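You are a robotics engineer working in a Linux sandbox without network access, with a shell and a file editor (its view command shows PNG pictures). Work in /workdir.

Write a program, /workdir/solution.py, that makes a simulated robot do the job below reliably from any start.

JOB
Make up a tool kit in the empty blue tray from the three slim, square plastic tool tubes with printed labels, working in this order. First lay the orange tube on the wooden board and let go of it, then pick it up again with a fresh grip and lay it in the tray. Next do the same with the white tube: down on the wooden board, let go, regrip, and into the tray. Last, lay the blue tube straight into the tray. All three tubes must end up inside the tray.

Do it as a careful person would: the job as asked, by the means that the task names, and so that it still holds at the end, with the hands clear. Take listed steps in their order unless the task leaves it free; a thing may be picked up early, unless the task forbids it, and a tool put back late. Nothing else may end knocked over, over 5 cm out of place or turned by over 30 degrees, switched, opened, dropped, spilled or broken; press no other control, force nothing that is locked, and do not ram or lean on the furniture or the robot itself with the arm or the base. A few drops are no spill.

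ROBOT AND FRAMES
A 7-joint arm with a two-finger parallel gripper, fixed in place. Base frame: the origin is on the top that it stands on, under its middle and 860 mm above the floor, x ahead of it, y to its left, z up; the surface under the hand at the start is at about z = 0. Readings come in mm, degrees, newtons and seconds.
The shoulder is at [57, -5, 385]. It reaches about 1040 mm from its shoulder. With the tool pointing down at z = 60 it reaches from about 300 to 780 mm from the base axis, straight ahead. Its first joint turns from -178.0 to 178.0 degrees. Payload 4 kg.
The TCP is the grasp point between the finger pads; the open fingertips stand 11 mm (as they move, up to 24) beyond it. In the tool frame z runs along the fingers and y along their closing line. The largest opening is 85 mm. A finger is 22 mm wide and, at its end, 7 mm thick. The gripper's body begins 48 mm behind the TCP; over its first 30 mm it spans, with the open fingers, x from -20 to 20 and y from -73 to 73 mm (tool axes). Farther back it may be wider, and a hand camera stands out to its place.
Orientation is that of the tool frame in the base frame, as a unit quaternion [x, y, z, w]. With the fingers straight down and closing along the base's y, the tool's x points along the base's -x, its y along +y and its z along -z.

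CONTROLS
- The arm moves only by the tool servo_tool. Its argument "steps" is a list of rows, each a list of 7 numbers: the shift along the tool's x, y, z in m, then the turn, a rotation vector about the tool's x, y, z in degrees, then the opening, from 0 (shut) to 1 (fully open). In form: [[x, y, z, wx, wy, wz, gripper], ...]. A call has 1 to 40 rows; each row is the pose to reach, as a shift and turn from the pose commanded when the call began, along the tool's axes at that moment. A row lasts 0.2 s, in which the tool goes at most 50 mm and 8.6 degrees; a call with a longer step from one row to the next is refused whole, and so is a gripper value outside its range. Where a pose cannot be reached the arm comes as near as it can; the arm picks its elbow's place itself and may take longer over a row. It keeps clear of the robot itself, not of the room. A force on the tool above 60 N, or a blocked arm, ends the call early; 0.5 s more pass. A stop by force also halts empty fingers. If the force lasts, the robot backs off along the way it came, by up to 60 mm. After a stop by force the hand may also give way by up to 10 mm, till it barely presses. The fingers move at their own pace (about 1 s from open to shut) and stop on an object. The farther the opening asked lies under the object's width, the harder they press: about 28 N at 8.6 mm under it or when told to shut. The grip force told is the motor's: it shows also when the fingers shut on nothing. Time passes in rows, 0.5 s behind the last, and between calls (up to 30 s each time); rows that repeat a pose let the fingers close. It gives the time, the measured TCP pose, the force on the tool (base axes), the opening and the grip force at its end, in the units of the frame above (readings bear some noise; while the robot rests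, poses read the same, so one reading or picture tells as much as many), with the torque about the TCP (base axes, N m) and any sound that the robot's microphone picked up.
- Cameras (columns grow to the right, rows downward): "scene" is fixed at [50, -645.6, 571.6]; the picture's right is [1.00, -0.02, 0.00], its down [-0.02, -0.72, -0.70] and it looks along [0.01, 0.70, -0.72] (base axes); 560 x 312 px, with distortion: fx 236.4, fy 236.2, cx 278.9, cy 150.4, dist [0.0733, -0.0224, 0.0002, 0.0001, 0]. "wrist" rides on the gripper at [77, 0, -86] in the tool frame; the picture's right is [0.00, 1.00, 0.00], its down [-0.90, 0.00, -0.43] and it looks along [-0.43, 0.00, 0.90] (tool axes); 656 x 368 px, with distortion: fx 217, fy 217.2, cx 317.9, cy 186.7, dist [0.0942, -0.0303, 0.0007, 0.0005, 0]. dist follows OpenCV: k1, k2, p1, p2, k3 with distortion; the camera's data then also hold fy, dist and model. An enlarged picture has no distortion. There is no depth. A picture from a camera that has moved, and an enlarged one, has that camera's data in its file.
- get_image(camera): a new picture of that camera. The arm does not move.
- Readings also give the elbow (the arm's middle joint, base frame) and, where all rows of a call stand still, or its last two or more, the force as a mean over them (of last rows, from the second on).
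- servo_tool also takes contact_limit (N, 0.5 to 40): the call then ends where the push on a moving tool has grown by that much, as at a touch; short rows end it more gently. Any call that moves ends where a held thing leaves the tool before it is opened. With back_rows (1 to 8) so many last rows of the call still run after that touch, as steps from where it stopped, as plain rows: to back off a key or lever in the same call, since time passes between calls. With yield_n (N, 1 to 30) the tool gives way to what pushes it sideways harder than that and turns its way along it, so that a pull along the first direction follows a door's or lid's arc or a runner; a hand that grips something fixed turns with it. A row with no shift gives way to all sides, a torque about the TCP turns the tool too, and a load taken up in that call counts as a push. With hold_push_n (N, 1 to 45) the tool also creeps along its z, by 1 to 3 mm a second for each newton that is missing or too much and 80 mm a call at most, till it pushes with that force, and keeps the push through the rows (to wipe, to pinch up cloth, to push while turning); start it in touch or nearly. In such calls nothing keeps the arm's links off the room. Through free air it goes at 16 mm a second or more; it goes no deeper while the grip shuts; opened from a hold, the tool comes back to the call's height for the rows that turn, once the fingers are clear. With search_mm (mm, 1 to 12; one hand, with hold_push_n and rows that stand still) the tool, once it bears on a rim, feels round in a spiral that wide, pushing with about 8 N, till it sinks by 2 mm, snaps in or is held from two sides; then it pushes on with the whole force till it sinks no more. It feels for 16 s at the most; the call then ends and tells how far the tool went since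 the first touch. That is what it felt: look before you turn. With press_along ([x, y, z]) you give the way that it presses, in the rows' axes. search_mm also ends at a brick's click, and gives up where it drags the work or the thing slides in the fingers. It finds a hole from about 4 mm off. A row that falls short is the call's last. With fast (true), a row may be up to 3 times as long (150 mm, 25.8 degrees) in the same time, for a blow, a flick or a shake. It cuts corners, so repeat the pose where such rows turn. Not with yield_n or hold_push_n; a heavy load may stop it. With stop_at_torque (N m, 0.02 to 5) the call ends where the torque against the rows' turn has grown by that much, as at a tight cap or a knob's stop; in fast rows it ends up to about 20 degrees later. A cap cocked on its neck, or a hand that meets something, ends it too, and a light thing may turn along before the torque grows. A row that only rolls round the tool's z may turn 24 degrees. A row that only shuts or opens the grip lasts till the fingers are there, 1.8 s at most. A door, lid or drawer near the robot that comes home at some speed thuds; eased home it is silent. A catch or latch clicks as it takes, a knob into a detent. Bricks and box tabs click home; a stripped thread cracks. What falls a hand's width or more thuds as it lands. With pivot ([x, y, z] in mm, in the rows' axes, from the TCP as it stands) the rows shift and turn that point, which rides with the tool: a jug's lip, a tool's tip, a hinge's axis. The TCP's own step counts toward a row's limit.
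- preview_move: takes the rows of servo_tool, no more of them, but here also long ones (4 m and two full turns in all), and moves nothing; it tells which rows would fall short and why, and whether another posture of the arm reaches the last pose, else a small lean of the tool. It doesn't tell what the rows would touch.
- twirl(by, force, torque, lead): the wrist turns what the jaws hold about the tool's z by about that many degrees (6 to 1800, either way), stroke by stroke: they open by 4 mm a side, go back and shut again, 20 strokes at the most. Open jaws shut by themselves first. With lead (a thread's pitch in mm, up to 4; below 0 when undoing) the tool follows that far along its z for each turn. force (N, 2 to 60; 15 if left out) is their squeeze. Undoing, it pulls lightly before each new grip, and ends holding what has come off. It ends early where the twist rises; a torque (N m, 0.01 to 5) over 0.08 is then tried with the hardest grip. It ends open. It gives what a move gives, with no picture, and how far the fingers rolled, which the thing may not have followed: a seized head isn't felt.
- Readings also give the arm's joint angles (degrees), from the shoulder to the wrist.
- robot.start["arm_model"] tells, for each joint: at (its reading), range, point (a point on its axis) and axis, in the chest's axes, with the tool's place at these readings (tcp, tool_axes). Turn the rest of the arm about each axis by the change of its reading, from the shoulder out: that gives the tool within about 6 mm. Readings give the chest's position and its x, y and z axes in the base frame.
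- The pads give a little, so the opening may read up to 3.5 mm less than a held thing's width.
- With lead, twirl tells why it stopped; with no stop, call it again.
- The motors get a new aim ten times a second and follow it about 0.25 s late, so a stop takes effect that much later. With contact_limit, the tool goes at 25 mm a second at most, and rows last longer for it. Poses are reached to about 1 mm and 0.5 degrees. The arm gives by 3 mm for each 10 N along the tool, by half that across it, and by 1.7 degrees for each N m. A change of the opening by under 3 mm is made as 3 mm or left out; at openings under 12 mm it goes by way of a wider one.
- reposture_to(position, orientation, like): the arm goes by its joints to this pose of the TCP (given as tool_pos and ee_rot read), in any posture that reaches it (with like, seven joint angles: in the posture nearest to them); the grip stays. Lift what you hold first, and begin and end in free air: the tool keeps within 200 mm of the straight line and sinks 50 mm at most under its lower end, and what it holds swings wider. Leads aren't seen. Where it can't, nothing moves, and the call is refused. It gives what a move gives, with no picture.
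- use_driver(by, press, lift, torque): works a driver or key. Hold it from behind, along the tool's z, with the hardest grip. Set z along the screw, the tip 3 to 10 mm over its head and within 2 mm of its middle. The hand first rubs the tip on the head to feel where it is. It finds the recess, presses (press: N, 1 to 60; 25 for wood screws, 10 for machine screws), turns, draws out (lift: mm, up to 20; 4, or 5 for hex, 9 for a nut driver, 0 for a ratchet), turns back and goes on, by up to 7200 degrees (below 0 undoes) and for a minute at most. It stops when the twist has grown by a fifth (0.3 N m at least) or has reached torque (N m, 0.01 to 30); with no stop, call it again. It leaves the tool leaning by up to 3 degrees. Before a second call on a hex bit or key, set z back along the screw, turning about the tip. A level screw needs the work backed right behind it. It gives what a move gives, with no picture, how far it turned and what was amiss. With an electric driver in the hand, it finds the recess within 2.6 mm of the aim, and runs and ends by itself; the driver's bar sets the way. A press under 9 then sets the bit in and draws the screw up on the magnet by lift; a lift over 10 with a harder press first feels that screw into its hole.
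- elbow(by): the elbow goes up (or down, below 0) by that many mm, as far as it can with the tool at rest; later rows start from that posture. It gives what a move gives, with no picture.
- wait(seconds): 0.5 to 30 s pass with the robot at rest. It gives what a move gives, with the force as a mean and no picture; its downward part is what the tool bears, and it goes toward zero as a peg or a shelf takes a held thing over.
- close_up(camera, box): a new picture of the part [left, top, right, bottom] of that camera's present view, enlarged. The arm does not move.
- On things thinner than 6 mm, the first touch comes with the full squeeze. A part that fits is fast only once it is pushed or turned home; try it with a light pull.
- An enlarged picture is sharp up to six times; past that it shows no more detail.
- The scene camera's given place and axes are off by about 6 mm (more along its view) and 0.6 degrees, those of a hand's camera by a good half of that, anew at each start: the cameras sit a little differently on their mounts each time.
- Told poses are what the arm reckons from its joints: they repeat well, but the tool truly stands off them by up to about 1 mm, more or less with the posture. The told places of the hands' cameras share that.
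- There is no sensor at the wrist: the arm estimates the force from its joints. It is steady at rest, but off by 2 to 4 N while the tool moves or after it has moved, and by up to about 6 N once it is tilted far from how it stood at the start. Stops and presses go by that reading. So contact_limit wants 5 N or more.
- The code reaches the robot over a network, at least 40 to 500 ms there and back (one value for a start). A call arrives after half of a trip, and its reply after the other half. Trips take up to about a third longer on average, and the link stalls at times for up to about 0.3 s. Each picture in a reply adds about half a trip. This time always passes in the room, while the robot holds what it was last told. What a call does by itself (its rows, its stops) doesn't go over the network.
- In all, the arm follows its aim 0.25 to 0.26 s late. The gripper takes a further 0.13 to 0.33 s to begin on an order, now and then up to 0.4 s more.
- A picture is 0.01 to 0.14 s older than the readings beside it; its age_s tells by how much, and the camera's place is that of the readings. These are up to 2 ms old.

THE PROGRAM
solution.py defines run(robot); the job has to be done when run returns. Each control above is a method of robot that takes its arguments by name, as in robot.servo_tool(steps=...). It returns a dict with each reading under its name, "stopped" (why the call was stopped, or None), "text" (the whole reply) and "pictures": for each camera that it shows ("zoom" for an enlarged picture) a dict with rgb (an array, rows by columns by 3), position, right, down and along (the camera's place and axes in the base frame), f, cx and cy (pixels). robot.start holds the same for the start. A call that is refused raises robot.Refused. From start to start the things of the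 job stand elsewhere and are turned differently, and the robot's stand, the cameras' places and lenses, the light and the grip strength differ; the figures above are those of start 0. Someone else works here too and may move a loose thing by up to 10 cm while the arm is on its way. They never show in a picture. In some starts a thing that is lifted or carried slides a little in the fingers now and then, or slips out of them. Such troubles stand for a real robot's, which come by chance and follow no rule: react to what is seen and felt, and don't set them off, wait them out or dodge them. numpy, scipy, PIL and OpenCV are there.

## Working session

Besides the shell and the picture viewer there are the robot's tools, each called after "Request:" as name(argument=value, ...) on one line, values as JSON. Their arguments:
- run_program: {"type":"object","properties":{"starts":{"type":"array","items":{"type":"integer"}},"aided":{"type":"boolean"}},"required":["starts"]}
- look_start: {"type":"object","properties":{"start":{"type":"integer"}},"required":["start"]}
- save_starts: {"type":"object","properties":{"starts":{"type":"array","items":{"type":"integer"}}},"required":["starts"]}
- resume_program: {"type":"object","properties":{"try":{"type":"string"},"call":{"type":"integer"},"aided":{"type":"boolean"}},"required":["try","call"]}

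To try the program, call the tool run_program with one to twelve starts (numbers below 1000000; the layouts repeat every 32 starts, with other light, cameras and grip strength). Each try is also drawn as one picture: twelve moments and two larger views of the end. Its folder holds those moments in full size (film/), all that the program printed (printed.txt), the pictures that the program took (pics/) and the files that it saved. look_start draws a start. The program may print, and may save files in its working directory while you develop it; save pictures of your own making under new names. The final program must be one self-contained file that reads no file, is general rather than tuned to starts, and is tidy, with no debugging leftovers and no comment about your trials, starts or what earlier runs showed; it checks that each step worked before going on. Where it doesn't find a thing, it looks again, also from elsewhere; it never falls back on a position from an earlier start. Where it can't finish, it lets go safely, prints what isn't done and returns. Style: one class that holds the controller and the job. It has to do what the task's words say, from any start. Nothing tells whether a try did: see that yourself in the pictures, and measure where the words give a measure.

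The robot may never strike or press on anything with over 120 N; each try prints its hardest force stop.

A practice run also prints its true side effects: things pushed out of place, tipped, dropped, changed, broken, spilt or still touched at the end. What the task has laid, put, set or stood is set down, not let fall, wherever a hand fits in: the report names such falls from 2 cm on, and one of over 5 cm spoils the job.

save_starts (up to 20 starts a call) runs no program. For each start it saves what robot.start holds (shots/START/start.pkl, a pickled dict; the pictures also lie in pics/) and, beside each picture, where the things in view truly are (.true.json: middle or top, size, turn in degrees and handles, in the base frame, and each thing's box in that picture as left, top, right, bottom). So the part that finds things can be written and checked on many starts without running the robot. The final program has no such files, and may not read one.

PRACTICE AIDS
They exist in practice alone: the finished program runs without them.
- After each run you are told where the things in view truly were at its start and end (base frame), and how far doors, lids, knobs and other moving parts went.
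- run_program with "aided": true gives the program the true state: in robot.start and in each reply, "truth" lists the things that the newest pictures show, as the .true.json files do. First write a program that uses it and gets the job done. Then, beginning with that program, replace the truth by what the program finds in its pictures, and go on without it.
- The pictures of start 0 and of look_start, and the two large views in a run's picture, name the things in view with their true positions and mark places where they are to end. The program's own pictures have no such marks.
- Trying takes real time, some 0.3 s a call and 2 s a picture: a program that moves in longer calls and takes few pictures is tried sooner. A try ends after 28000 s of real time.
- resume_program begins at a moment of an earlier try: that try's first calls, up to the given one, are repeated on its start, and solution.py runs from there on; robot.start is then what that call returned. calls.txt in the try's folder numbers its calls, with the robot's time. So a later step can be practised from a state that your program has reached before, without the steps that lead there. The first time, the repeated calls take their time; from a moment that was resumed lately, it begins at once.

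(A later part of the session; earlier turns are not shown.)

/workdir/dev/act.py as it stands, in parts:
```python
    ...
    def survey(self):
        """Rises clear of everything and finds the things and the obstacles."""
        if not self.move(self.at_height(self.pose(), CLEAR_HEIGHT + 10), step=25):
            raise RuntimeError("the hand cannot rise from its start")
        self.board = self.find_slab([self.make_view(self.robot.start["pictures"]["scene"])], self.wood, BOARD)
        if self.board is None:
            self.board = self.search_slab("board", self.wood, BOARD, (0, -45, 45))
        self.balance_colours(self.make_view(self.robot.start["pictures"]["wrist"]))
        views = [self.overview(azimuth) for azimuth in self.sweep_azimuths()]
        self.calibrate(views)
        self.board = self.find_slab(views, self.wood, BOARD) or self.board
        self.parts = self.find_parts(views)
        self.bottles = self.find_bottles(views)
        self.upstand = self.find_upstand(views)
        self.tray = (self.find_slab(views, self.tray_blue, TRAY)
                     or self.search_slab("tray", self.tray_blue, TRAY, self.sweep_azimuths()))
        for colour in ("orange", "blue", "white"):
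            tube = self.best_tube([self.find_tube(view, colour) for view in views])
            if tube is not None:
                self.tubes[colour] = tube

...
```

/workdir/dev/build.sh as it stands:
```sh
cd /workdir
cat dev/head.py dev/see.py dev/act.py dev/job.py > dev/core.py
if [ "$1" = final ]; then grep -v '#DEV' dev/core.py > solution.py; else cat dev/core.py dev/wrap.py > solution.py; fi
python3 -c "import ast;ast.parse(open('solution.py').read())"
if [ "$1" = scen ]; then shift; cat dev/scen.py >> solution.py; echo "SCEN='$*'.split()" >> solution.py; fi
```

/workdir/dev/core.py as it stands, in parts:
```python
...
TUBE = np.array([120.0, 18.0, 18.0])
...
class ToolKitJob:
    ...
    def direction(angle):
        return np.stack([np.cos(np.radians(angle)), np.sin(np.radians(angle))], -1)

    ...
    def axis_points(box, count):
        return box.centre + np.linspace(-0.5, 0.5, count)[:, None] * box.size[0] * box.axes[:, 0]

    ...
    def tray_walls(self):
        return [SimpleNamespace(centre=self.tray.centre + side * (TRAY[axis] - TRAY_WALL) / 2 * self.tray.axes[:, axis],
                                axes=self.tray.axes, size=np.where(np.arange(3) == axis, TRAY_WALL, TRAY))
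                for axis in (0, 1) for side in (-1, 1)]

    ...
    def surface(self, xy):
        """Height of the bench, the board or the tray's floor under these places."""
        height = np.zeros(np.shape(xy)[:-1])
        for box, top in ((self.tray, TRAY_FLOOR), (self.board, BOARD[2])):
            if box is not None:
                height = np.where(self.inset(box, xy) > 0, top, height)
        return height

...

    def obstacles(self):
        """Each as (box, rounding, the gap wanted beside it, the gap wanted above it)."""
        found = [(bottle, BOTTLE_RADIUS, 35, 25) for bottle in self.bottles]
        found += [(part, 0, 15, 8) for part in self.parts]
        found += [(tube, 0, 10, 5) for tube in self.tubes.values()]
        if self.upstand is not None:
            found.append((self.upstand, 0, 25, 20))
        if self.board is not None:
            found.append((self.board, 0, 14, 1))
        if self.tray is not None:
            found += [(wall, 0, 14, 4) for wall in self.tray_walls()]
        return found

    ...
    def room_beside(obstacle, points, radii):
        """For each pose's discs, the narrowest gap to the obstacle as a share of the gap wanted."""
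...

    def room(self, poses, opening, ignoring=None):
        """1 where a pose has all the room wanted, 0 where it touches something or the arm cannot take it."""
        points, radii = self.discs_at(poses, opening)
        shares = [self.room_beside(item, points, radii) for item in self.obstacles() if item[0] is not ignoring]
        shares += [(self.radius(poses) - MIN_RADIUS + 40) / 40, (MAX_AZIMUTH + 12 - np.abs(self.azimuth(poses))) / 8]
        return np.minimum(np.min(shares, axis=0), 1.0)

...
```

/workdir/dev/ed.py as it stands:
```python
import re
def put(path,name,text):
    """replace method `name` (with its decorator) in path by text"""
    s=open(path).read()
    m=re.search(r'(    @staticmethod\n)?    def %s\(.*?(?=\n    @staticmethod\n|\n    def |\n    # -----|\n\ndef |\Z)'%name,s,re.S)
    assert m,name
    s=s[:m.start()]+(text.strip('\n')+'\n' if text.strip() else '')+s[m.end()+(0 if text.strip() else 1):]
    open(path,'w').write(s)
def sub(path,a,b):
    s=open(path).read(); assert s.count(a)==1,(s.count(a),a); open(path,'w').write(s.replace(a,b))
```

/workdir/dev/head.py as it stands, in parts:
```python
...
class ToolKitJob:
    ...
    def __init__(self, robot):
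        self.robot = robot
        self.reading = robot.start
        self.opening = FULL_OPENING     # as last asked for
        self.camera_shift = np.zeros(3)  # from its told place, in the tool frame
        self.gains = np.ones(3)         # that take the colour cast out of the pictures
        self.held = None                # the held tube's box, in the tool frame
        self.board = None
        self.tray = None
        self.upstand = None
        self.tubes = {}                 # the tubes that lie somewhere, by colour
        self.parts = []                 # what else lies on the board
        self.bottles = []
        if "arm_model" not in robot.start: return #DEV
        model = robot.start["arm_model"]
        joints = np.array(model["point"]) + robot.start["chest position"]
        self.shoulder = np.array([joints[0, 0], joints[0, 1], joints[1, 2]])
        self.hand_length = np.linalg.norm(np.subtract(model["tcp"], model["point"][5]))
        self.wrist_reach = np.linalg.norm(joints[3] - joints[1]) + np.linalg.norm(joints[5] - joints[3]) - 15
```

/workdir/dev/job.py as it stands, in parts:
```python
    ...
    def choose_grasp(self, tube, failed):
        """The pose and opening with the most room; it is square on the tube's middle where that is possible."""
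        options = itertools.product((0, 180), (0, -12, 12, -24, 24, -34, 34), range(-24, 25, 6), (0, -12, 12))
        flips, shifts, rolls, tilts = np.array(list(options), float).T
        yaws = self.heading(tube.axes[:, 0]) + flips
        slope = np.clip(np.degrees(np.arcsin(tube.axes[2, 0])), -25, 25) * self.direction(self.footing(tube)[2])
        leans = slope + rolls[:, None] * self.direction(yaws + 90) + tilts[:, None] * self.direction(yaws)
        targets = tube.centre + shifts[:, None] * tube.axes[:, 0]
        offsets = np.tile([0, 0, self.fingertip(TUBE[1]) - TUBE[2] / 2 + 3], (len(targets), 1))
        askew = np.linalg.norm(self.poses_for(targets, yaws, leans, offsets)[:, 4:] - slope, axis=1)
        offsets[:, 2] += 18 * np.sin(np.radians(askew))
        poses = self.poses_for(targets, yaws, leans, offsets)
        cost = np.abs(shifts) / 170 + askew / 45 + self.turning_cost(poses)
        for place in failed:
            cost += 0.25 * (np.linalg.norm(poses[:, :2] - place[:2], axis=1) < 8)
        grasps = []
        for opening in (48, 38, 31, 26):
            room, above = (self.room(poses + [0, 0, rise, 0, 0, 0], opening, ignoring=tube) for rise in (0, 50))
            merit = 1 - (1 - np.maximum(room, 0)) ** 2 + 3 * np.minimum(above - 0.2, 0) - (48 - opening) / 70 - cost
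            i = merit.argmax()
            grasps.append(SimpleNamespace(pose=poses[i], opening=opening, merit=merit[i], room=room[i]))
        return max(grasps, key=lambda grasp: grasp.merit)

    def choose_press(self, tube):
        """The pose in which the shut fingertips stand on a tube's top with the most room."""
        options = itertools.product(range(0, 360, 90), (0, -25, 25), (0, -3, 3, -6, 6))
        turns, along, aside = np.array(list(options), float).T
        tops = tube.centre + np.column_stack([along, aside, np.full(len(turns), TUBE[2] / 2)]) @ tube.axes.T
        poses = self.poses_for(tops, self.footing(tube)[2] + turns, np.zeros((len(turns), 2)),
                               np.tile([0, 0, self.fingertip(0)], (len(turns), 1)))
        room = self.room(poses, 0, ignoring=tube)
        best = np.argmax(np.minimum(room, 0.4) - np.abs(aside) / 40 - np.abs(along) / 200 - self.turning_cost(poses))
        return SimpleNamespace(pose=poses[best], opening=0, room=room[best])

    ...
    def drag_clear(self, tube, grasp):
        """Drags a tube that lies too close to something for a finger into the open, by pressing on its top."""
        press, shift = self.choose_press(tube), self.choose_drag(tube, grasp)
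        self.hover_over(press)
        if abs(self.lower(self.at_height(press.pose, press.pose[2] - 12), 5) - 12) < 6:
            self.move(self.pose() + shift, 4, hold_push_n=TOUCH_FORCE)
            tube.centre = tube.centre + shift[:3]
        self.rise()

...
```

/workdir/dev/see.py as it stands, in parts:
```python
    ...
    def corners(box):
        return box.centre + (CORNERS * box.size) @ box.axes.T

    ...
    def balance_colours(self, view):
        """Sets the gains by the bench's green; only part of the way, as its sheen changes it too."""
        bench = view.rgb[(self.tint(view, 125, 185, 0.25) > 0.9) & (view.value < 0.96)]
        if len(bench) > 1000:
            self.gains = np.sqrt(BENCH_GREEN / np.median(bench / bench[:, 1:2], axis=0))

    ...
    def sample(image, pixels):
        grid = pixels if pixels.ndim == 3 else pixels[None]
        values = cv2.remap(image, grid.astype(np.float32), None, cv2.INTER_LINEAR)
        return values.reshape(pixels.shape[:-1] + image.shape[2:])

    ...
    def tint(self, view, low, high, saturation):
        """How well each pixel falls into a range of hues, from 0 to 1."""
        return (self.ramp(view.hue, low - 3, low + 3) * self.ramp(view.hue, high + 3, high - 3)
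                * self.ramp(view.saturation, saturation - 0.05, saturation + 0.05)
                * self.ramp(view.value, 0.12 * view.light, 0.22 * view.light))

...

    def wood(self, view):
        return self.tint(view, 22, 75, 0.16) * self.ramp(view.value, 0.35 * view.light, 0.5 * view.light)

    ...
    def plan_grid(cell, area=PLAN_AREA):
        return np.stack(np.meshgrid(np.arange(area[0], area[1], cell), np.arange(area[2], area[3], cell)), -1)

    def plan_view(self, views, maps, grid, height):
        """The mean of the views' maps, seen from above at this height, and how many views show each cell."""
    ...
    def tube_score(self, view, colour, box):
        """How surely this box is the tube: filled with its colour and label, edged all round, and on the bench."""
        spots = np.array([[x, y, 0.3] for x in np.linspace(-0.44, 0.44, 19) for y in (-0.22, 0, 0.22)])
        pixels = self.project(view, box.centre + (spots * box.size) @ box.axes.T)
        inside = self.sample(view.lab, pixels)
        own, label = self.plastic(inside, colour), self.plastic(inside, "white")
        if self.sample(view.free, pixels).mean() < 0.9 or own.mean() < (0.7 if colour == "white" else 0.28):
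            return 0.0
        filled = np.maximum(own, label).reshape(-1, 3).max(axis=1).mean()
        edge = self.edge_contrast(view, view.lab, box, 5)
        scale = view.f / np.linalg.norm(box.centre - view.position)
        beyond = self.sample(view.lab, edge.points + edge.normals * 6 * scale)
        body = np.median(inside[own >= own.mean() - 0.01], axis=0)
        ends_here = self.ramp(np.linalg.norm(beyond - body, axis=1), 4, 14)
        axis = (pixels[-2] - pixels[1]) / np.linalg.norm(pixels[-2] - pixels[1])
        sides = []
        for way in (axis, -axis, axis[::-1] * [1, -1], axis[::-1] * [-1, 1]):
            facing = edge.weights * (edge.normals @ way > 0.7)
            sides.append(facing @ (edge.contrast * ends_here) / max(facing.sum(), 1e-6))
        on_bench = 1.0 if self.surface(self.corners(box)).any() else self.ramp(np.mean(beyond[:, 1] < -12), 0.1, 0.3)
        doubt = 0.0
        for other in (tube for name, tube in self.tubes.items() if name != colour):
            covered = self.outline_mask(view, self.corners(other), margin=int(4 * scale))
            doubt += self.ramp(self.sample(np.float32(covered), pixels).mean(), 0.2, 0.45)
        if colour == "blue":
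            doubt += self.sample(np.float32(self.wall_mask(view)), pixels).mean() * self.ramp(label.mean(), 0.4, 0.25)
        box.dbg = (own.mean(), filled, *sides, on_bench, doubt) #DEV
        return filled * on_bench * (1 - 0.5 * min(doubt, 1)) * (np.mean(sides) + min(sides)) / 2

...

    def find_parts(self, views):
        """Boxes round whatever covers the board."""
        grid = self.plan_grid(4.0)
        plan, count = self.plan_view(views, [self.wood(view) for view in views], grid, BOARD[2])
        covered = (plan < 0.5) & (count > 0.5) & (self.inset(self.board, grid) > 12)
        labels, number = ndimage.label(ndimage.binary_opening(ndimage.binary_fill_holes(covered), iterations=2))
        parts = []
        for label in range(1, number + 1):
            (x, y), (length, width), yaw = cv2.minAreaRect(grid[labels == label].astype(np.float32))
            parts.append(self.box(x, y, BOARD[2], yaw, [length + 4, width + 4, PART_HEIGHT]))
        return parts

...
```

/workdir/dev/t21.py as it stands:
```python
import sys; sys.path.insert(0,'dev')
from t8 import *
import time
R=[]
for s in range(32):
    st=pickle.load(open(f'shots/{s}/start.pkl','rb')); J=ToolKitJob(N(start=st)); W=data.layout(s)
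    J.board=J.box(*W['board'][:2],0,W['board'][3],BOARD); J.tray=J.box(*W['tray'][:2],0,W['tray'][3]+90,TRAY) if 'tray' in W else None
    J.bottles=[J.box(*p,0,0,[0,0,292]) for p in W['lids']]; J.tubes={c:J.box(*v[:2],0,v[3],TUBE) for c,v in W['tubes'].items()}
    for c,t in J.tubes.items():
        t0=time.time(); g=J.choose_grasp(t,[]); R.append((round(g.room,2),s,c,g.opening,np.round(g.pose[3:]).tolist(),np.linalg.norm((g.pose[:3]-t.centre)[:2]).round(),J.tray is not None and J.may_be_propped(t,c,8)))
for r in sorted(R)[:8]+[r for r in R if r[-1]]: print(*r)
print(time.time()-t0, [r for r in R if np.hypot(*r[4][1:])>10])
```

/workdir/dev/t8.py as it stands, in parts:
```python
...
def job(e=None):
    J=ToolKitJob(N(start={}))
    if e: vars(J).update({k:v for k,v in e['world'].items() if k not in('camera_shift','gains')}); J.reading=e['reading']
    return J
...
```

```bash
cd /workdir; python3 - <<'EOF'
import pickle
from types import SimpleNamespace
L=pickle.load(open('runs/014_start40/log.pkl','rb'))
for i,l in enumerate(L):
    b=[t for t in l['truth'] if t['name']=='wooden board' and 'centre' in t]
    if b: print(i,l['reading']['time'],b[0]['centre'],b[0]['yaw'],end=' | ')
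EOF
echo; sed -n '/=========== beside/,/=========== wall/p' runs/014_start40/log.txt | cut -c1-200 | grep -v find_tube | head -50
```

```text
6 40.8 [321.0, 245.0, 15.0] 48.0 | 7 49.3 [321.0, 245.0, 15.0] 48.0 | 8 71.5 [321.0, 245.0, 15.0] 48.0 | 9 77.5 [321.0, 245.0, 15.0] 48.0 | 10 85.7 [321.0, 245.0, 15.0] 48.0 | 11 106.5 [321.0, 245.0, 15.0] 48.0 | 12 111.1 [321.0, 245.0, 15.0] 48.0 | 13 119.6 [321.0, 245.0, 15.0] 48.0 | 20 204.2 [321.0, 245.0, 15.0] 48.0 | 21 223.5 [321.0, 245.0, 15.0] 48.0 | 22 227.2 [321.0, 245.0, 15.0] 48.0 | 23 236.1 [321.0, 245.0, 15.0] 48.0 | 24 260.9 [321.0, 245.0, 15.0] 48.0 | 25 265.0 [321.0, 245.0, 15.0] 48.0 | 26 271.4 [321.0, 245.0, 15.0] 48.0 | 27 277.7 [321.0, 245.0, 15.0] 48.0 | 28 302.7 [303.0, 249.0, 15.0] 52.0 | 29 307.4 [303.0, 249.0, 15.0] 52.0 | 30 326.6 [303.0, 249.0, 15.0] 52.0 | 31 330.6 [303.0, 249.0, 15.0] 52.0 | 32 350.5 [303.0, 249.0, 15.0] 52.0 | 33 355.6 [303.0, 249.0, 15.0] 52.0 | 34 374.1 [303.0, 249.0, 15.0] 52.0 | 35 378.8 [303.0, 249.0, 15.0] 52.0 | 36 398.1 [303.0, 249.0, 15.0] 52.0 | 37 402.0 [303.0, 249.0, 15.0] 52.0 | 
=========== beside
  57.2 move [[453. 168. 120.  25.  -0.  -0.]] -> True now [452.1 167.4 121.1  24.9  -0.2  -0.7] F[-0.9, 1.0, 0.1] open 18.0 g33  inhand [ 1.3  0.2 18.1] tilt 1
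  58.4 move [[453. 168. 120.  25.  -0.  -0.]] -> True now [452.9 168.5 119.8  25.4  -0.4  -0.2] F[-0.2, 0.4, 0.6] open 18.0 g33  inhand [ 2.  -0.1 17.8] tilt 0
  61.9 move [[453. 168.  59.  25.  -0.  -0.],8] -> True now [453.7 168.   58.4  25.2  -0.1  -0.2] F[0.8, -0.5, 1.2] open 18.0 g33  inhand [ 1.  -0.5 18.4] tilt 0
  63.6 set_opening [26] -> None open 26.4 z 58.6 F[0.9, -0.2, 1.5] 
  65.8 move [[454. 168. 120.  25.  -0.  -0.]] -> True now [454.2 167.6 119.5  25.3  -0.1  -0.2] F[-0.5, 1.1, 1.5] open 26.4 g0 
  67.0 move [[454. 168. 150.  25.  -0.  -0.]] -> True now [454.  167.9 150.1  25.2  -0.1  -0.2] F[1.0, 1.4, -0.1] open 26.4 g0 
  67.0 >> search_tube [orange]
  71.5 search_tube [orange] -> <[453.  169.3   9. ] y50 p0 s0.98>
  77.5 triangulate [orange] -> <[452.4 169.2   5.1] y49 p1> ERR [-0.6 -0.8 -3.9] -0.9 tilt 0 #9
  77.5 locate [orange] -> <[452.4 169.2   9. ] y49 p0> ERR [-0.6 -0.8  0. ] -0.9 tilt 0 #9
  77.5 choose_grasp [] -> [452. 169.  27.  26.   0.   0.] w48 room-1.74
  85.7 locate [orange] -> <[453.1 168.8   9. ] y50 p0 s1.19> ERR [ 0.1 -1.2  0. ] -0.4 tilt 0 #10
  85.7 choose_grasp [] -> [453. 169.  27.  26.   0.   0.] w48 room-1.69
  87.6 >> drag_clear []
  87.6 choose_press [] -> [458. 165.  42.  27.   0.   0.] w0 room0.45
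  87.6 choose_drag [] -> [48. 13.  0.  0.  0.  0.]
  94.5 move [[458. 165.  30.  27.   0.   0.],5] -> False now [457.6 165.3  41.9  27.2  -0.2   0.2] F[-0.4, 0.3, 2.4] open 0.0 g26 in row 23: the force on the tool chan
  96.1 move [[458. 165.  30.  27.   0.   0.],2.50] -> False now [457.8 165.4  41.9  27.2  -0.1   0.2] F[-0.4, 0.3, 0.8] open 0.0 g26 in row 4: the force on the tool chang
 100.0 move [[506. 178.  42.  27.  -0.   0.],4] -> True now [506.  178.8  41.9  27.1   0.    0. ] F[-2.9, -1.0, 7.2] open 0.0 g23 
 102.2 move [[506. 179. 120.  27.   0.   0.]] -> True now [505.7 178.6 116.4  27.1  -0.    0.1] F[-0.6, 0.5, 0.2] open 0.0 g27 
 102.2 drag_clear [] -> None
 102.2 pick [orange] -> False
 102.2 >> search_tube [orange]
 106.5 search_tube [orange] -> <[501.5 183.2   9. ] y49 p0 s1.17>
 106.5 locate [orange] -> <[501.5 183.2   9. ] y49 p0 s1.17> ERR [-0.5  0.2  0. ] -0.1 tilt 0 #11
 106.5 choose_grasp [] -> [502. 183.  27.  26.   0.   0.] w31 room0.82
 111.1 locate [orange] -> <[501.9 182.3   9. ] y49 p0 s1.18> ERR [-0.1 -0.7  0. ] -0.1 tilt 0 #12
 111.1 choose_grasp [] -> [502. 182.  27.  26.   0.   0.] w31 room0.88
 117.7 move [[502. 182.  27.  26.   0.   0.],10] -> True now [502.  182.5  27.3  26.5  -0.1  -0. ] F[0.5, 0.6, 1.1] open 31.2 g0 
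 119.6 set_opening [6.00] -> None open 18.0 z 27.5 F[0.6, 0.5, 1.4] 
 119.6 measure_held [] -> None<[-0.   0.  18.5] y0 p-0> ERR [-0.  -0.6  0. ] -0.1 tilt 0 #13
 121.2 move [[502. 182.  40.  27.  -0.  -0.]] -> True now [502.3 182.5  39.8  26.5   0.    0. ] F[0.2, 0.3, 0.9] open 18.0 g32  inhand [ 0.8  0.2 18.8] tilt 0
 123.5 move [[502. 182. 120.  27.   0.   0.]] -> True now [501.7 182.8 120.   26.4  -0.1  -0. ] F[0.5, -0.4, -0.3] open 18.0 g33  inhand [ 1.1 -0.5 19. ] tilt 0
 123.5 pick [orange] -> True
=========== wall
```

```bash
cd /workdir; cat > /tmp/e3.py <<'EOF'
import sys; sys.path.insert(0,'dev')
from ed import put, sub
put('dev/job.py','choose_drag','''
    def choose_drag(self, tube, grasp, press):
        """A short shift on the same surface that gives a tube's grasp room and pushes other tubes at the most."""
        shifts = np.array([[*(distance * self.direction(angle)), 0, 0, 0, 0]
                           for distance in (20, 35, 50, 65) for angle in range(0, 360, 15)])
        steps = [share * shifts for share in (0.25, 0.5, 0.75, 1.0)]
        way = np.hstack([self.axis_points(tube, 13) + step[:, None, :3] for step in steps])
        merit = (self.surface(tube.centre + shifts[:, :3]) == self.surface(tube.centre)) - np.hypot(*shifts.T[:2]) / 250
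        for ignoring, blocked in (([tube], 0), (self.tubes.values(), -3)):
            passage = np.min([self.room(press.pose + step, 0, ignoring) for step in steps]
                             + [self.room_beside(item, way, TUBE[1] / 2) for item in self.obstacles(ignoring)], axis=0)
            gain = np.maximum(self.room(grasp.pose + shifts, 38, ignoring), 0)
            merit += np.where(passage > min(passage.max(), 0.25) - 0.1, gain, blocked)
        return shifts[merit.argmax()]
''')
sub('dev/job.py','''        press, shift = self.choose_press(tube), self.choose_drag(tube, grasp)
''','''        press = self.choose_press(tube)
        shift = self.choose_drag(tube, grasp, press)
''')
sub('dev/job.py','opening, ignoring=tube) for rise','opening, [tube]) for rise')
sub('dev/job.py','self.room(poses, 0, ignoring=tube)','self.room(poses, 0, [tube])')
sub('dev/act.py','def obstacles(self):','def obstacles(self, ignoring):')
sub('dev/act.py','''for wall in self.tray_walls()]
        return found''','''for wall in self.tray_walls()]
        return [item for item in found if not any(item[0] is thing for thing in ignoring)]''')
sub('dev/act.py','def room(self, poses, opening, ignoring=None):','def room(self, poses, opening, ignoring=()):')
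sub('dev/act.py','for item in self.obstacles() if item[0] is not ignoring]','for item in self.obstacles(ignoring)]')
EOF
python3 /tmp/e3.py; grep -n 'ignoring' dev/core.py dev/t21.py | head -3; sh dev/build.sh scen pair beside outwall wall
```

```text
dev/core.py:660:    def room(self, poses, opening, ignoring=None):
dev/core.py:663:        shares = [self.room_beside(item, points, radii) for item in self.obstacles() if item[0] is not ignoring]
dev/core.py:960:            room, above = (self.room(poses + [0, 0, rise, 0, 0, 0], opening, ignoring=tube) for rise in (0, 50))
```

Request:
run_program(starts=[40,44,38,48], aided=true)

```text
start 40: the program ran to its end; ended at 319 s after 169 calls; force stops 0; side effects: none; picture: runs/015_start40/film.png
truly, at the start (base frame, mm): tool tube middle [202.0, 431.0, 9.0], turned -135.0 degrees; wooden board top [321.0, 245.0, 30.0], turned 45.0 degrees; blue parts tray top [127.0, 726.0, 4.0], turned 124.0 degrees; tool tube middle [417.0, 74.0, 9.0], turned -126.0 degrees; tool tube middle [583.0, 332.0, 9.0], turned -46.0 degrees; anodised end cover middle [399.0, 322.0, 41.0], turned 57.0 degrees; wooden board middle [321.0, 245.0, 15.0], turned 48.0 degrees; steel flange middle [229.0, 195.0, 46.0], turned 45.0 degrees
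truly, at the end (base frame, mm): tool tube middle [153.0, 722.0, 13.0], turned -150.0 degrees; wooden board top [321.0, 245.0, 30.0], turned 45.0 degrees; blue parts tray top [126.0, 726.0, 4.0], turned 124.0 degrees; tool tube middle [608.0, 350.0, 9.0], turned -49.0 degrees; parts tray middle [126.0, 726.0, 18.0], turned 124.0 degrees; lid middle [-57.0, 509.0, 284.0], turned 95.0 degrees; water bottle middle [-57.0, 509.0, 144.0], turned 95.0 degrees; water bottle middle [-120.0, 580.0, 144.0], turned -165.0 degrees; water bottle middle [-106.0, 431.0, 144.0], turned 45.0 degrees; water bottle middle [-173.0, 499.0, 144.0], turned 145.0 degrees
RESULT 0 pair 2 beside 1 outwall 0 wall 1
Stopped, because scenario over. Not done: laying the orange tube on the board, laying the orange tube on the tray, laying the white tube on the board, laying the white tube on the tray, laying the blue tube on the tray.
  70.6 >> search_tube [orange] |   90.7 >> drag_clear [] |  104.5 >> search_tube [orange] |  115.8 >> drag_clear [] |  131.6 >> search_tube [orange] |  166.3 >> search_tube [orange] | ..12 |  281.6 >> search_tube [orange]

start 44: the program ran to its end; ended at 332 s after 197 calls; force stops 0; side effects: none; picture: runs/015_start44/film.png
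truly, at the start (base frame, mm): tool tube middle [435.0, 366.0, 9.0], turned 89.0 degrees; wooden board top [400.0, 8.0, 30.0], turned 0.0 degrees; blue parts tray top [654.0, 337.0, 4.0], turned -14.0 degrees; tool tube middle [380.0, -254.0, 9.0], turned -161.0 degrees; tool tube middle [528.0, -173.0, 9.0], turned 169.0 degrees; anodised end cover middle [510.0, 8.0, 41.0], turned 12.0 degrees; wooden board middle [400.0, 8.0, 15.0], turned 3.0 degrees; steel flange middle [300.0, 38.0, 46.0], turned 0.0 degrees
truly, at the end (base frame, mm): tool tube middle [643.0, 344.0, 13.0], turned 70.0 degrees; wooden board top [400.0, 8.0, 30.0], turned 0.0 degrees; blue parts tray top [653.0, 337.0, 4.0], turned -14.0 degrees; tool tube middle [380.0, -254.0, 9.0], turned -161.0 degrees; tool tube middle [524.0, -186.0, 9.0], turned 166.0 degrees; parts tray middle [653.0, 337.0, 18.0], turned -14.0 degrees; lid middle [320.0, 400.0, 284.0], turned 50.0 degrees; water bottle middle [320.0, 400.0, 144.0], turned 50.0 degrees; water bottle middle [325.0, 495.0, 144.0], turned 150.0 degrees; anodised end cover middle [510.0, 8.0, 41.0], turned 12.0 degrees; water bottle middle [230.0, 380.0, 144.0], turned 0.0 degrees; water bottle middle [230.0, 475.0, 144.0], turned 100.0 degrees
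RESULT 0 pair 3 beside 1 outwall 1 wall 1
Stopped, because scenario over. Not done: laying the orange tube on the board, laying the orange tube on the tray, laying the white tube on the board, laying the white tube on the tray, laying the blue tube on the tray.
  69.0 >> search_tube [orange] |   79.3 >> drag_clear [] |   91.8 >> search_tube [orange] |  100.6 >> drag_clear [] |  112.9 >> search_tube [orange] |  121.7 >> drag_clear [] | ..16 |  298.7 >> search_tube [orange]

start 38: the program ran to its end; ended at 137 s after 85 calls; force stops 0; side effects: none; picture: runs/015_start38/film.png
truly, at the start (base frame, mm): tool tube middle [463.0, 368.0, 9.0], turned -90.0 degrees; wooden board top [400.0, 84.0, 30.0], turned 0.0 degrees; blue parts tray top [636.0, 331.0, 4.0], turned -87.0 degrees; tool tube middle [375.0, -262.0, 9.0], turned 125.0 degrees; tool tube middle [525.0, -156.0, 9.0], turned -133.0 degrees; lid middle [320.0, 400.0, 284.0], turned 50.0 degrees; lid middle [230.0, 380.0, 284.0], turned 0.0 degrees; water bottle middle [320.0, 400.0, 144.0], turned 50.0 degrees; lid middle [325.0, 495.0, 284.0], turned 150.0 degrees; water bottle middle [230.0, 380.0, 144.0], turned 0.0 degrees; anodised end cover middle [510.0, 84.0, 41.0], turned 12.0 degrees; steel flange middle [300.0, 114.0, 46.0], turned 0.0 degrees; wooden board middle [400.0, 84.0, 15.0], turned 3.0 degrees; lid middle [230.0, 475.0, 284.0], turned 100.0 degrees; water bottle middle [325.0, 495.0, 144.0], turned 150.0 degrees; water bottle middle [230.0, 475.0, 144.0], turned 100.0 degrees
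truly, at the end (base frame, mm): tool tube middle [511.0, -142.0, 9.0], turned -131.0 degrees; wooden board top [400.0, 84.0, 30.0], turned 0.0 degrees; blue parts tray top [636.0, 331.0, 4.0], turned -88.0 degrees; tool tube middle [375.0, -262.0, 9.0], turned 125.0 degrees; tool tube middle [526.0, -157.0, 9.0], turned -133.0 degrees; lid middle [-30.0, 450.0, 284.0], turned -160.0 degrees; lid middle [230.0, 475.0, 284.0], turned 100.0 degrees; lid middle [230.0, 380.0, 284.0], turned 0.0 degrees; spray bottle trigger middle [-102.0, 252.0, 225.0], turned to -0.0 degrees (shut 0.0, open 20.0); water bottle middle [-30.0, 450.0, 144.0], turned -160.0 degrees; lid middle [325.0, 495.0, 284.0], turned 150.0 degrees; lid middle [320.0, 400.0, 284.0], turned 50.0 degrees; water bottle middle [230.0, 475.0, 144.0], turned 100.0 degrees; spray bottle middle [-70.0, 270.0, 135.0], turned 30.0 degrees; water bottle middle [230.0, 380.0, 144.0], turned 0.0 degrees
truly, parts that move: spray bottle trigger turns from 0 (shut) to 20 (open) degrees: -0 at the start, -0 to -0 on the way, -0 at the end; workbench end cabinet second drawer slides from 0 (shut) to 410 (open) mm: 0 at the start, 0 to 0 on the way, 0 at the end; workbench end cabinet third drawer slides from 0 (shut) to 410 (open) mm: 0 at the start, 0 to 0 on the way, 0 at the end
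Stopped, because the orange tube is not found. Not done: laying the orange tube on the board, laying the orange tube on the tray, laying the white tube on the board, laying the white tube on the tray, laying the blue tube on the tray.
SLIP 54 |   53.9 >> search_tube [orange] | SLIP 73 |   73.2 >> search_tube [orange] |  107.3 >> search_tube [orange] | ..5

start 48: the program ran to its end; ended at 244 s after 143 calls; force stops 0; side effects: tooltube on the floor; picture: runs/015_start48/film.png
truly, at the start (base frame, mm): tool tube middle [460.0, 436.0, 9.0], turned 76.0 degrees; wooden board top [400.0, 12.0, 30.0], turned 0.0 degrees; blue parts tray top [634.0, 368.0, 4.0], turned -34.0 degrees; tool tube middle [353.0, -275.0, 9.0], turned 6.0 degrees; tool tube middle [661.0, -232.0, 9.0], turned 156.0 degrees; lid middle [320.0, 400.0, 284.0], turned 50.0 degrees; lid middle [230.0, 380.0, 284.0], turned 0.0 degrees; lid middle [230.0, 475.0, 284.0], turned 100.0 degrees; lid middle [325.0, 495.0, 284.0], turned 150.0 degrees; water bottle middle [320.0, 400.0, 144.0], turned 50.0 degrees; water bottle middle [230.0, 380.0, 144.0], turned 0.0 degrees; water bottle middle [230.0, 475.0, 144.0], turned 100.0 degrees; water bottle middle [325.0, 495.0, 144.0], turned 150.0 degrees; lid middle [-30.0, 450.0, 284.0], turned -160.0 degrees; aluminium block middle [70.0, 350.0, 20.0], turned 95.0 degrees; water bottle middle [-30.0, 450.0, 144.0], turned -160.0 degrees
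truly, at the end (base frame, mm): wooden board top [400.0, 12.0, 30.0], turned 0.0 degrees; blue parts tray top [634.0, 368.0, 4.0], turned -34.0 degrees; tool tube middle [353.0, -275.0, 9.0], turned 6.0 degrees; tool tube middle [660.0, -236.0, 9.0], turned 157.0 degrees; lid middle [-30.0, 450.0, 284.0], turned -160.0 degrees; lid middle [230.0, 475.0, 284.0], turned 100.0 degrees; lid middle [230.0, 380.0, 284.0], turned 0.0 degrees; lid middle [325.0, 495.0, 284.0], turned 150.0 degrees; lid middle [320.0, 400.0, 284.0], turned 50.0 degrees; water bottle middle [-30.0, 450.0, 144.0], turned -160.0 degrees; spray bottle trigger middle [-102.0, 252.0, 225.0], turned to -0.0 degrees (shut 0.0, open 20.0); water bottle middle [230.0, 475.0, 144.0], turned 100.0 degrees; water bottle middle [230.0, 380.0, 144.0], turned 0.0 degrees; water bottle middle [325.0, 495.0, 144.0], turned 150.0 degrees; water bottle middle [320.0, 400.0, 144.0], turned 50.0 degrees; spray bottle middle [-70.0, 270.0, 135.0], turned 30.0 degrees
truly, parts that move: spray bottle trigger turns from 0 (shut) to 20 (open) degrees: -0 at the start, -0 to -0 on the way, -0 at the end; workbench end cabinet third drawer slides from 0 (shut) to 410 (open) mm: 0 at the start, 0 to 0 on the way, 0 at the end
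Stopped, because the orange tube is not found. Not done: laying the orange tube on the board, laying the orange tube on the tray, laying the white tube on the board, laying the white tube on the tray, laying the blue tube on the tray.
  77.6 >> search_tube [orange] |   87.6 >> drag_clear [] |  101.1 >> search_tube [orange] |  134.7 >> search_tube [orange] |  143.3 >> drag_clear [] |  156.5 >> search_tube [orange] | ..9 |  211.6 >> search_tube [orange]
```

```bash
cd /workdir; sed -n '/=========== pair/,$p' runs/015_start38/log.txt | cut -c1-200 | tail -22; echo; sed -n '/=========== outwall/,$p' runs/015_start48/log.txt | cut -c1-200 | head -16
```

```text
=========== pair
  98.8 move [[ 491. -167.  120.   69.    0.    0.]] -> True now [ 489.8 -167.8  117.1   68.9    0.1    0.2] F[0.6, 3.2, 0.0] open 17.9 g29  inhand [33.2 -0.3 21.2] tilt 90
 102.6 move [[ 491. -167.   46.   69.    0.    0.],8] -> True now [ 491.8 -166.5   46.9   68.7    0.1    0.2] F[-0.4, 4.2, -0.8] open 17.9 g29  inhand [33.  -0.1 22. ] tilt 90
 104.1 set_opening [26] -> None open 25.9 z 47.0 F[-0.4, 4.2, -0.3] 
 106.1 move [[ 492. -167.  120.   69.    0.    0.]] -> True now [ 491.3 -166.5  120.2   68.6    0.1    0.2] F[0.4, 4.0, 2.0] open 25.9 g0 
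 107.3 move [[ 491. -166.  150.   69.    0.    0.]] -> True now [ 491.9 -166.5  149.9   68.7    0.1    0.2] F[1.4, 2.0, 1.4] open 25.9 g0 
 107.3 >> search_tube [orange]
 111.2 find_tube [blue,0.72] -> None #15 cands [0.68,0.68]
 111.2 find_tube [orange] -> None #15 cands [0.48,0.49]
 115.6 find_tube [blue,0.72] -> None #16 cands [0.68,0.68]
 115.6 find_tube [orange] -> None #16 cands [0.45,0.45]
 121.8 find_tube [orange,0.40] -> None #17 cands [0.39,0.39]
 124.7 find_tube [orange,0.40] -> None #18 cands [0.20,0.35]
 127.5 find_tube [orange,0.40] -> None #19 cands [0.27,0.33]
 130.2 find_tube [orange,0.40] -> None #20 cands [0.20,0.20]
 132.7 find_tube [orange,0.40] -> None #21 cands [0.20]
 135.0 find_tube [orange,0.40] -> None #22 cands [0.20]
 137.0 find_tube [orange,0.40] -> None #23 cands [0.00,0.00]

=========== outwall
 180.9 move [[702. 323. 120.  30.   0.   0.]] -> True now [702.3 323.1 119.6  29.4   0.1   0.6] F[-0.1, 0.1, -0.6] open 18.0 g23  inhand [ 1.   0.2 20.6] tilt 0
 181.9 move [[702. 323. 120.  30.   0.   0.]] -> True now [701.8 322.6 119.7  29.9   0.4  -0. ] F[0.5, -0.6, -0.1] open 18.0 g23  inhand [ 0.9  0.7 19.7] tilt 0
 185.1 move [[702. 323.  64.  30.   0.   0.],8] -> True now [702.6 322.2  64.3  30.   -0.    0.5] F[1.6, 0.3, 0.1] open 18.0 g23  inhand [ 0.7 -0.  20.3] tilt 0
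 186.5 set_opening [26] -> None open 26.1 z 64.5 F[1.6, 0.3, 0.6] 
 188.6 move [[703. 322. 124.  30.  -0.   1.]] -> True now [702.7 322.4 124.2  30.   -0.    0.5] F[-0.5, 0.9, -0.5] open 26.1 g0 
 189.8 move [[703. 322. 150.  30.  -0.   1.]] -> True now [702.8 322.5 150.1  30.   -0.    0.5] F[0.6, -0.6, -0.8] open 26.1 g0 
 189.8 >> search_tube [orange]
 193.7 find_tube [orange] -> <[703.5 325.2   9. ] y60 p0 s0.95> ERR [-0.5  1.2  0. ] 0.9 tilt 0 #19
 193.7 search_tube [orange] -> <[703.5 325.2   9. ] y60 p0 s0.95>
 193.7 locate [orange] -> <[703.5 325.2   9. ] y60 p0 s0.95> ERR [-0.5  1.2  0. ] 0.9 tilt 0 #19
 193.7 choose_grasp [] -> [703. 325.  27.  33.   0.   0.] w48 room-0.30
 197.1 find_tube [orange] -> <[703.5 323.7   9. ] y60 p0 s1.17> ERR [-0.5 -0.3  0. ] 0.9 tilt 0 #20
 197.1 locate [orange] -> <[703.5 323.7   9. ] y60 p0 s1.17> ERR [-0.5 -0.3  0. ] 0.9 tilt 0 #20
 197.1 choose_grasp [] -> [703. 324.  27.  33.   0.   0.] w48 room-0.25
 198.6 >> drag_clear []
```

```bash
cd /workdir; cat dev/mos.py; cat dev/t9.py; python3 dev/mos.py 015_start38:15,16
```

```text
import sys,pickle,cv2,numpy as np
def mosaic(ims,cols=2,out='dev/v.png',scale=1):
    ims=[np.ascontiguousarray(i) for i in ims]
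    while len(ims)%cols: ims.append(np.zeros_like(ims[0]))
    m=np.vstack([np.hstack(ims[i:i+cols]) for i in range(0,len(ims),cols)])
    if scale!=1: m=cv2.resize(m,None,fx=scale,fy=scale,interpolation=cv2.INTER_AREA)
    cv2.imwrite(out,m[...,::-1])
if __name__=='__main__':
    ims=[]
    for a in sys.argv[1:]:
        r,ks=a.split(':'); L=pickle.load(open(f'runs/{r}/log.pkl','rb'))
        for k in ks.split(','):
            im=L[int(k)]['pic']['rgb'].copy(); cv2.putText(im,f'{r[4:]} #{k}',(4,16),0,0.55,(255,0,255),2); ims.append(im)
    mosaic(ims,2 if len(ims)<=6 else 3,scale=1 if len(ims)<=6 else 0.8)
import sys,os; sys.path.insert(0,'dev')
from t8 import *
import multiprocessing as mp,time,json
cv2.setNumThreads(1)
CAST=os.environ.get('CAST'); BAL=os.environ.get('BAL','1')=='1'
def one(f):
    es=list(data.looks(f)); J=job(); R=[]
    if not es: return R
    rng=np.random.default_rng(len(f)+sum(map(ord,f))); g=np.exp(rng.uniform(-1,1,3)*float(CAST or 0))
    for e in es: e['pic']=dict(e['pic'],rgb=np.uint8(np.clip(e['pic']['rgb']*g,0,255)))
    if BAL: J.balance_colours(J.make_view(dict(es[0]['pic'],rgb=np.uint8(np.clip(cv2.imread(f[:-7]+'pics/000_wrist.png')[...,::-1]*g,0,255)))))
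    V=[view(J,e) for e in es if e['by']==['survey','overview']]; J.calibrate(V); sh=J.camera_shift; gains=J.gains
    w=[e['world'] for e in es if e['world']['tray'] is not None]
    for n,e in enumerate(es):
        if e['world']['held'] is not None or not w: continue
        if e['reading']['tool_pos'][2]>300 and os.environ.get('FAR','1')=='0': continue
        if e['world']['tray'] is None: e['world']=dict(w[0])
        J=job(e); J.camera_shift=sh; J.gains=gains; v=view(J,e)
        for c in('orange','white','blue'):
            t=e['tubes'].get(c); J.tubes={k:b for k,b in e['world']['tubes'].items() if k!=c}
            t0=time.time(); J.find_tube(v,c); t0=time.time()-t0
            vis=False; p=e['last'][c]
            if t:
                b=J.box(*p[:2],p[2]-9,t['yaw'],TUBE); b.size=TUBE+[8,6,0]
                px=J.project(v,b.centre+np.array([[x,y,.3] for x in np.linspace(-.5,.5,9) for y in(-.5,.5)])*b.size@b.axes.T)
                vis=J.sample(v.free,px).min()>0.9 and np.linalg.norm((p-v.position)[:2])<0.9*v.position[2]+20 and p[2]<45 and abs(p[2]-9-J.surface(p[:2]))<4
            D=[(b.score,getattr(b,'dbg',None),b.centre) for b in J.dbg]
            tr=[d for d in D if np.linalg.norm(d[2][:2]-p[:2])<10]; fa=[d for d in D if np.linalg.norm(d[2][:2]-p[:2])>=10]
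            R.append(dict(id=e['id'],c=c,vis=vis,near=v.position[2]<330,true=max(tr,key=lambda x:x[0],default=(-1,None,p)),false=max(fa,key=lambda x:x[0],default=(0,None,None)),p=p,t=t0))
    return R
if __name__=='__main__':
    import glob
    fs=sorted(sum([glob.glob(f'runs/{a}/log.pkl') for a in sys.argv[1:] or['00[89]_*','010_start6*']],[]))
    R=sum(mp.Pool(2).map(one,fs,1),[]); pickle.dump(R,open('dev/t9.pkl','wb'))
    np.set_printoptions(precision=2)
    print('time',np.mean([r['t'] for r in R]))
    for near in(True,False):
      for c in('orange','white','blue'):
        r=[x for x in R if x['c']==c and x['near']==near]; tr=np.array([x['true'][0] for x in r if x['vis']]); fa=np.array([x['false'][0] for x in r])
        if len(tr): print('near' if near else 'far',c,len(tr),'true',np.percentile(tr,[0,5,15,50]),'false',np.percentile(fa,[90,98,100]))
    for x in sorted([x for x in R if x['vis'] and x['near']],key=lambda x:x['true'][0])[:9]+sorted([x for x in R if x['vis'] and not x['near'] and x['p'][2]<10],key=lambda x:x['true'][0])[:4]: print('T',x['id'],x['c'],'%.2f'%x['true'][0],np.array(x['true'][1]) if x['true'][1] else '',x['p'])
    for x in sorted([x for x in R if x['false'][0]>max(0,x['true'][0])],key=lambda x:-x['false'][0])[:9]: print('F',x['id'],x['c'],'%.2f'%x['false'][0],np.array(x['false'][1]),x['false'][2].round(),x['p'],'%.2f'%x['true'][0])
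```

View /workdir/dev/v.png

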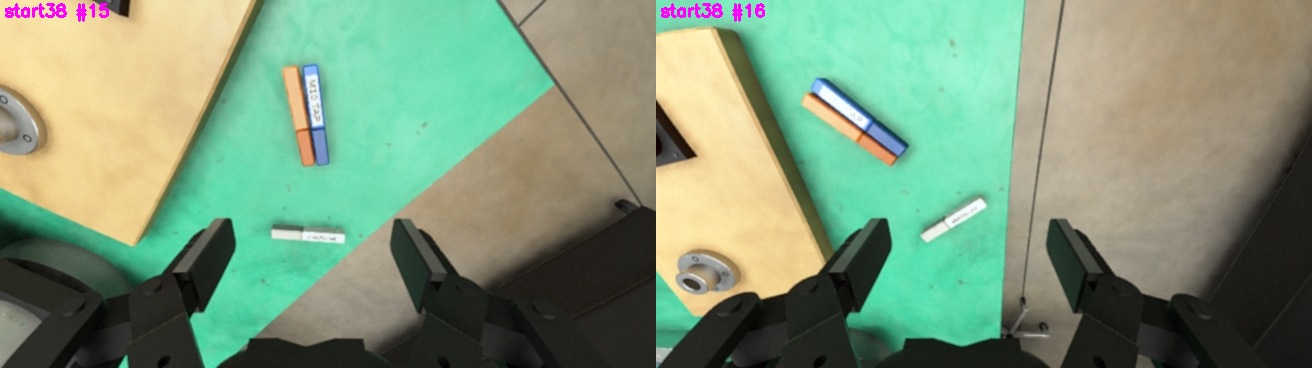

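```bash
cd /workdir; cat dev/t8.py; cat > /tmp/e4.py <<'EOF'
import sys; sys.path.insert(0,'dev')
from ed import put, sub
sub('dev/see.py','self.sample(np.float32(covered), pixels).mean(), 0.2, 0.45)','self.sample(np.float32(covered), pixels[1::3]).mean(), 0.2, 0.45)')
sub('dev/see.py','''    def find_parts(self, views):''','''    def find_bench(self, views):
        """The outline of as much of the bench as the views show."""
        grid = self.plan_grid(10.0)
        plan = self.plan_view(views, [self.bench_green(view) for view in views], grid, 0.0)[0]
        green = ndimage.binary_opening(plan > 0.7, iterations=2)
        return cv2.convexHull(np.vstack([grid[green], self.corners(self.board)[:, :2]]).astype(np.float32))

    def find_parts(self, views):''')
sub('dev/see.py','''(self.tint(view, 125, 185, 0.25) > 0.9)''','''(self.bench_green(view) > 0.9)''')
sub('dev/see.py','''    def wood(self, view):''','''    def bench_green(self, view):
        return self.tint(view, 125, 185, 0.25)

    def wood(self, view):''')
sub('dev/act.py','''        self.parts = self.find_parts(views)
''','''        self.bench = self.find_bench(views)
        self.parts = self.find_parts(views)
''')
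sub('dev/head.py','''        self.board = None
''','''        self.bench = None
        self.board = None
''')
put('dev/job.py','choose_drag','''
    def choose_drag(self, tube, grasp, press):
        """A short shift on the same surface that gives a tube's grasp room and pushes other tubes at the most."""
        shifts = np.array([[*(distance * self.direction(angle)), 0, 0, 0, 0]
                           for distance in (12, 22, 35, 50, 65) for angle in range(0, 360, 15)])
        steps = [share * shifts for share in (0.25, 0.5, 0.75, 1.0)]
        way = np.hstack([self.axis_points(tube, 13) + step[:, None, :3] for step in steps])
        places = tube.centre[:2] + shifts[:, :2]
        on_bench = np.array([cv2.pointPolygonTest(self.bench, place.tolist(), True) for place in places])
        merit = (np.minimum(on_bench, 35) / 10 + (self.surface(places) == self.surface(tube.centre))
                 - np.linalg.norm(shifts, axis=1) / 250)
        for ignoring, blocked in (([tube], 0), (self.tubes.values(), -3)):
            passage = np.min([self.room(press.pose + step, 0, ignoring) for step in steps]
                             + [self.room_beside(item, way, TUBE[1] / 2) for item in self.obstacles(ignoring)], axis=0)
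            gain = np.maximum(self.room(grasp.pose + shifts, 38, ignoring), 0)
            merit += np.where(passage > min(passage.max(), 0.25) - 0.1, gain, blocked)
        return shifts[merit.argmax()]
''')
EOF
python3 /tmp/e4.py; sh dev/build.sh; cat dev/data.py; ls runs | tr '\n' ' '
```

```text
import sys; sys.path.insert(0,'dev')
import data,core,numpy as np,itertools,pickle
from types import SimpleNamespace as N
from core import *
np.set_printoptions(suppress=True,precision=1)
def job(e=None):
    J=ToolKitJob(N(start={}))
    if e: vars(J).update({k:v for k,v in e['world'].items() if k not in('camera_shift','gains')}); J.reading=e['reading']
    return J
def view(J,e):
    J.reading=e['reading']; v=J.make_view(e['pic']); v.tool=J.tool(); v.position=v.position+v.tool[1]@J.camera_shift; return v
if __name__=='__main__':
  L=list(data.looks('runs/00[89]_start*/log.pkl'))
  for run,es in itertools.groupby(L,lambda e:e['id'].split(':')[0]):
    es=list(es); J=job(); V=[view(J,e) for e in es if e['by']==['survey','overview']]; J.calibrate(V); sh=J.camera_shift.copy()
    errs=[]
    for e in es:
        if e['by'][1]not in('pick','lies_on'): continue
        v=view(J,e)
        for c,t in e['tubes'].items():
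            if np.linalg.norm(np.array(t['centre'])-v.tool[0])>140 or t['tilt']%90: continue
            b=J.fit_box([v],[v.lab],lambda p:J.box(p[0],p[1],t['centre'][2]-9,p[2],TUBE),np.array([*t['centre'][:2],t['yaw']]),np.array([4,4,3.]),(7,3.5,2))
            if J.edge_contrast(v,v.lab,b,4).total>0.7: errs.append((b.centre-t['centre'])@v.tool[1])
    errs=np.array(errs); print(run,'shift',sh,'resid',np.median(errs,0)[:2],'sd',errs.std(0)[:2],len(errs))
import pickle,glob,json,re,numpy as np
def layout(s):
    s%=32; W={'tubes':[],'lids':[]}
    for c in('scene','wrist'):
        for t in json.load(open(f'shots/{s}/pics/000_{c}.true.json'))['things']:
            if t['name']=='tool tube':
                v=[*t['centre'],t['yaw']]
                if v not in W['tubes']: W['tubes'].append(v)
            if t['name']=='wooden board' and 'top' in t: W['board']=[*t['top'],t['yaw']+3]; W['rot']=t['yaw']
            if t['name']=='blue parts tray': W['tray']=[*t['top'],t['yaw']]
    W['tubes']=dict(zip(('orange','white','blue'),W['tubes']))
    a=np.radians(W['rot']);R=np.array([[np.cos(a),-np.sin(a)],[np.sin(a),np.cos(a)]])
    dx=-50 if s==2 else 0
    W['lids']=[R@np.array(p)+[dx,0] for p in((320,400),(230,380),(325,495),(230,475),(-30,450))]
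    if s==3: W['lids']=[np.array(p) for p in((474,92),(396,142),(544,156),(463,209),(261,375))]
    W['R']=R
    W['wall']=(W['lids'][0]+R@[0,150],R@[0,1.])
    W['things']=[np.array(W['board'][:2])+R@p for p in([-100,30],[110,0])]
    return W
def surveys():
    for f in sorted(glob.glob('runs/006_start*/log.pkl')):
        s=int(re.search(r'start(\d+)',f).group(1)); yield s,pickle.load(open(f,'rb'))
def shots():
    for s in range(32): yield s,pickle.load(open(f'shots/{s}/start.pkl','rb'))['pictures']

import itertools
def looks(pat='runs/0*_start*/log.pkl'):
    """every logged look with the true tubes by colour"""
    for f in sorted(glob.glob(pat)):
        s=int(re.search(r'start(\d+)',f).group(1)); L=pickle.load(open(f,'rb')); last={c:np.array(v[:3]) for c,v in layout(s)['tubes'].items()}
        for k,e in enumerate(L):
            if not e.get('truth') or 'world' not in e: continue
            ts=[t for t in e['truth'] if t['name']=='tool tube']; w=e['world']
            exp=dict(last)
            for c,b in w['tubes'].items():
                if np.linalg.norm(b.centre-last[c])>150 and any(np.linalg.norm(b.centre-t['centre'])<15 for t in ts): exp[c]=b.centre
            if w.get('held') is not None:
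                for c in('orange','white','blue'):
                    if c not in w['tubes']: exp[c]=np.array(e['reading']['tool_pos']); break
            best=min(itertools.combinations(('orange','white','blue'),len(ts)),key=lambda cs:sum(np.linalg.norm(exp[c]-t['centre']) for c,t in zip(cs,ts)))
            e['tubes']=dict(zip(best,ts)); e['id']=f'{f[5:8]}_{s}:{k}'
            for c,t in e['tubes'].items(): last[c]=np.array(t['centre'])
            e['last']=dict(last)
            yield e
002_start1 004_start20 005_start1 005_start25 006_start32 006_start33 006_start34 006_start35 006_start38 006_start40 006_start42 006_start45 006_start55 006_start57 006_start60 006_start61 007_start3 007_start7 007_start9 008_start3 008_start7 008_start9 009_start32 009_start33 009_start34 009_start36 009_start37 009_start38 009_start40 009_start42 009_start44 009_start48 009_start53 009_start55 010_start33 010_start36 010_start40 010_start55 010_start66 010_start69 011_start40 011_start66 011_start69 012_start40 012_start66 013_start35 013_start37 013_start40 013_start66 014_start35 014_start40 014_start44 014_start57 014_start61 015_start38 015_start40 015_start44 015_start48 
```

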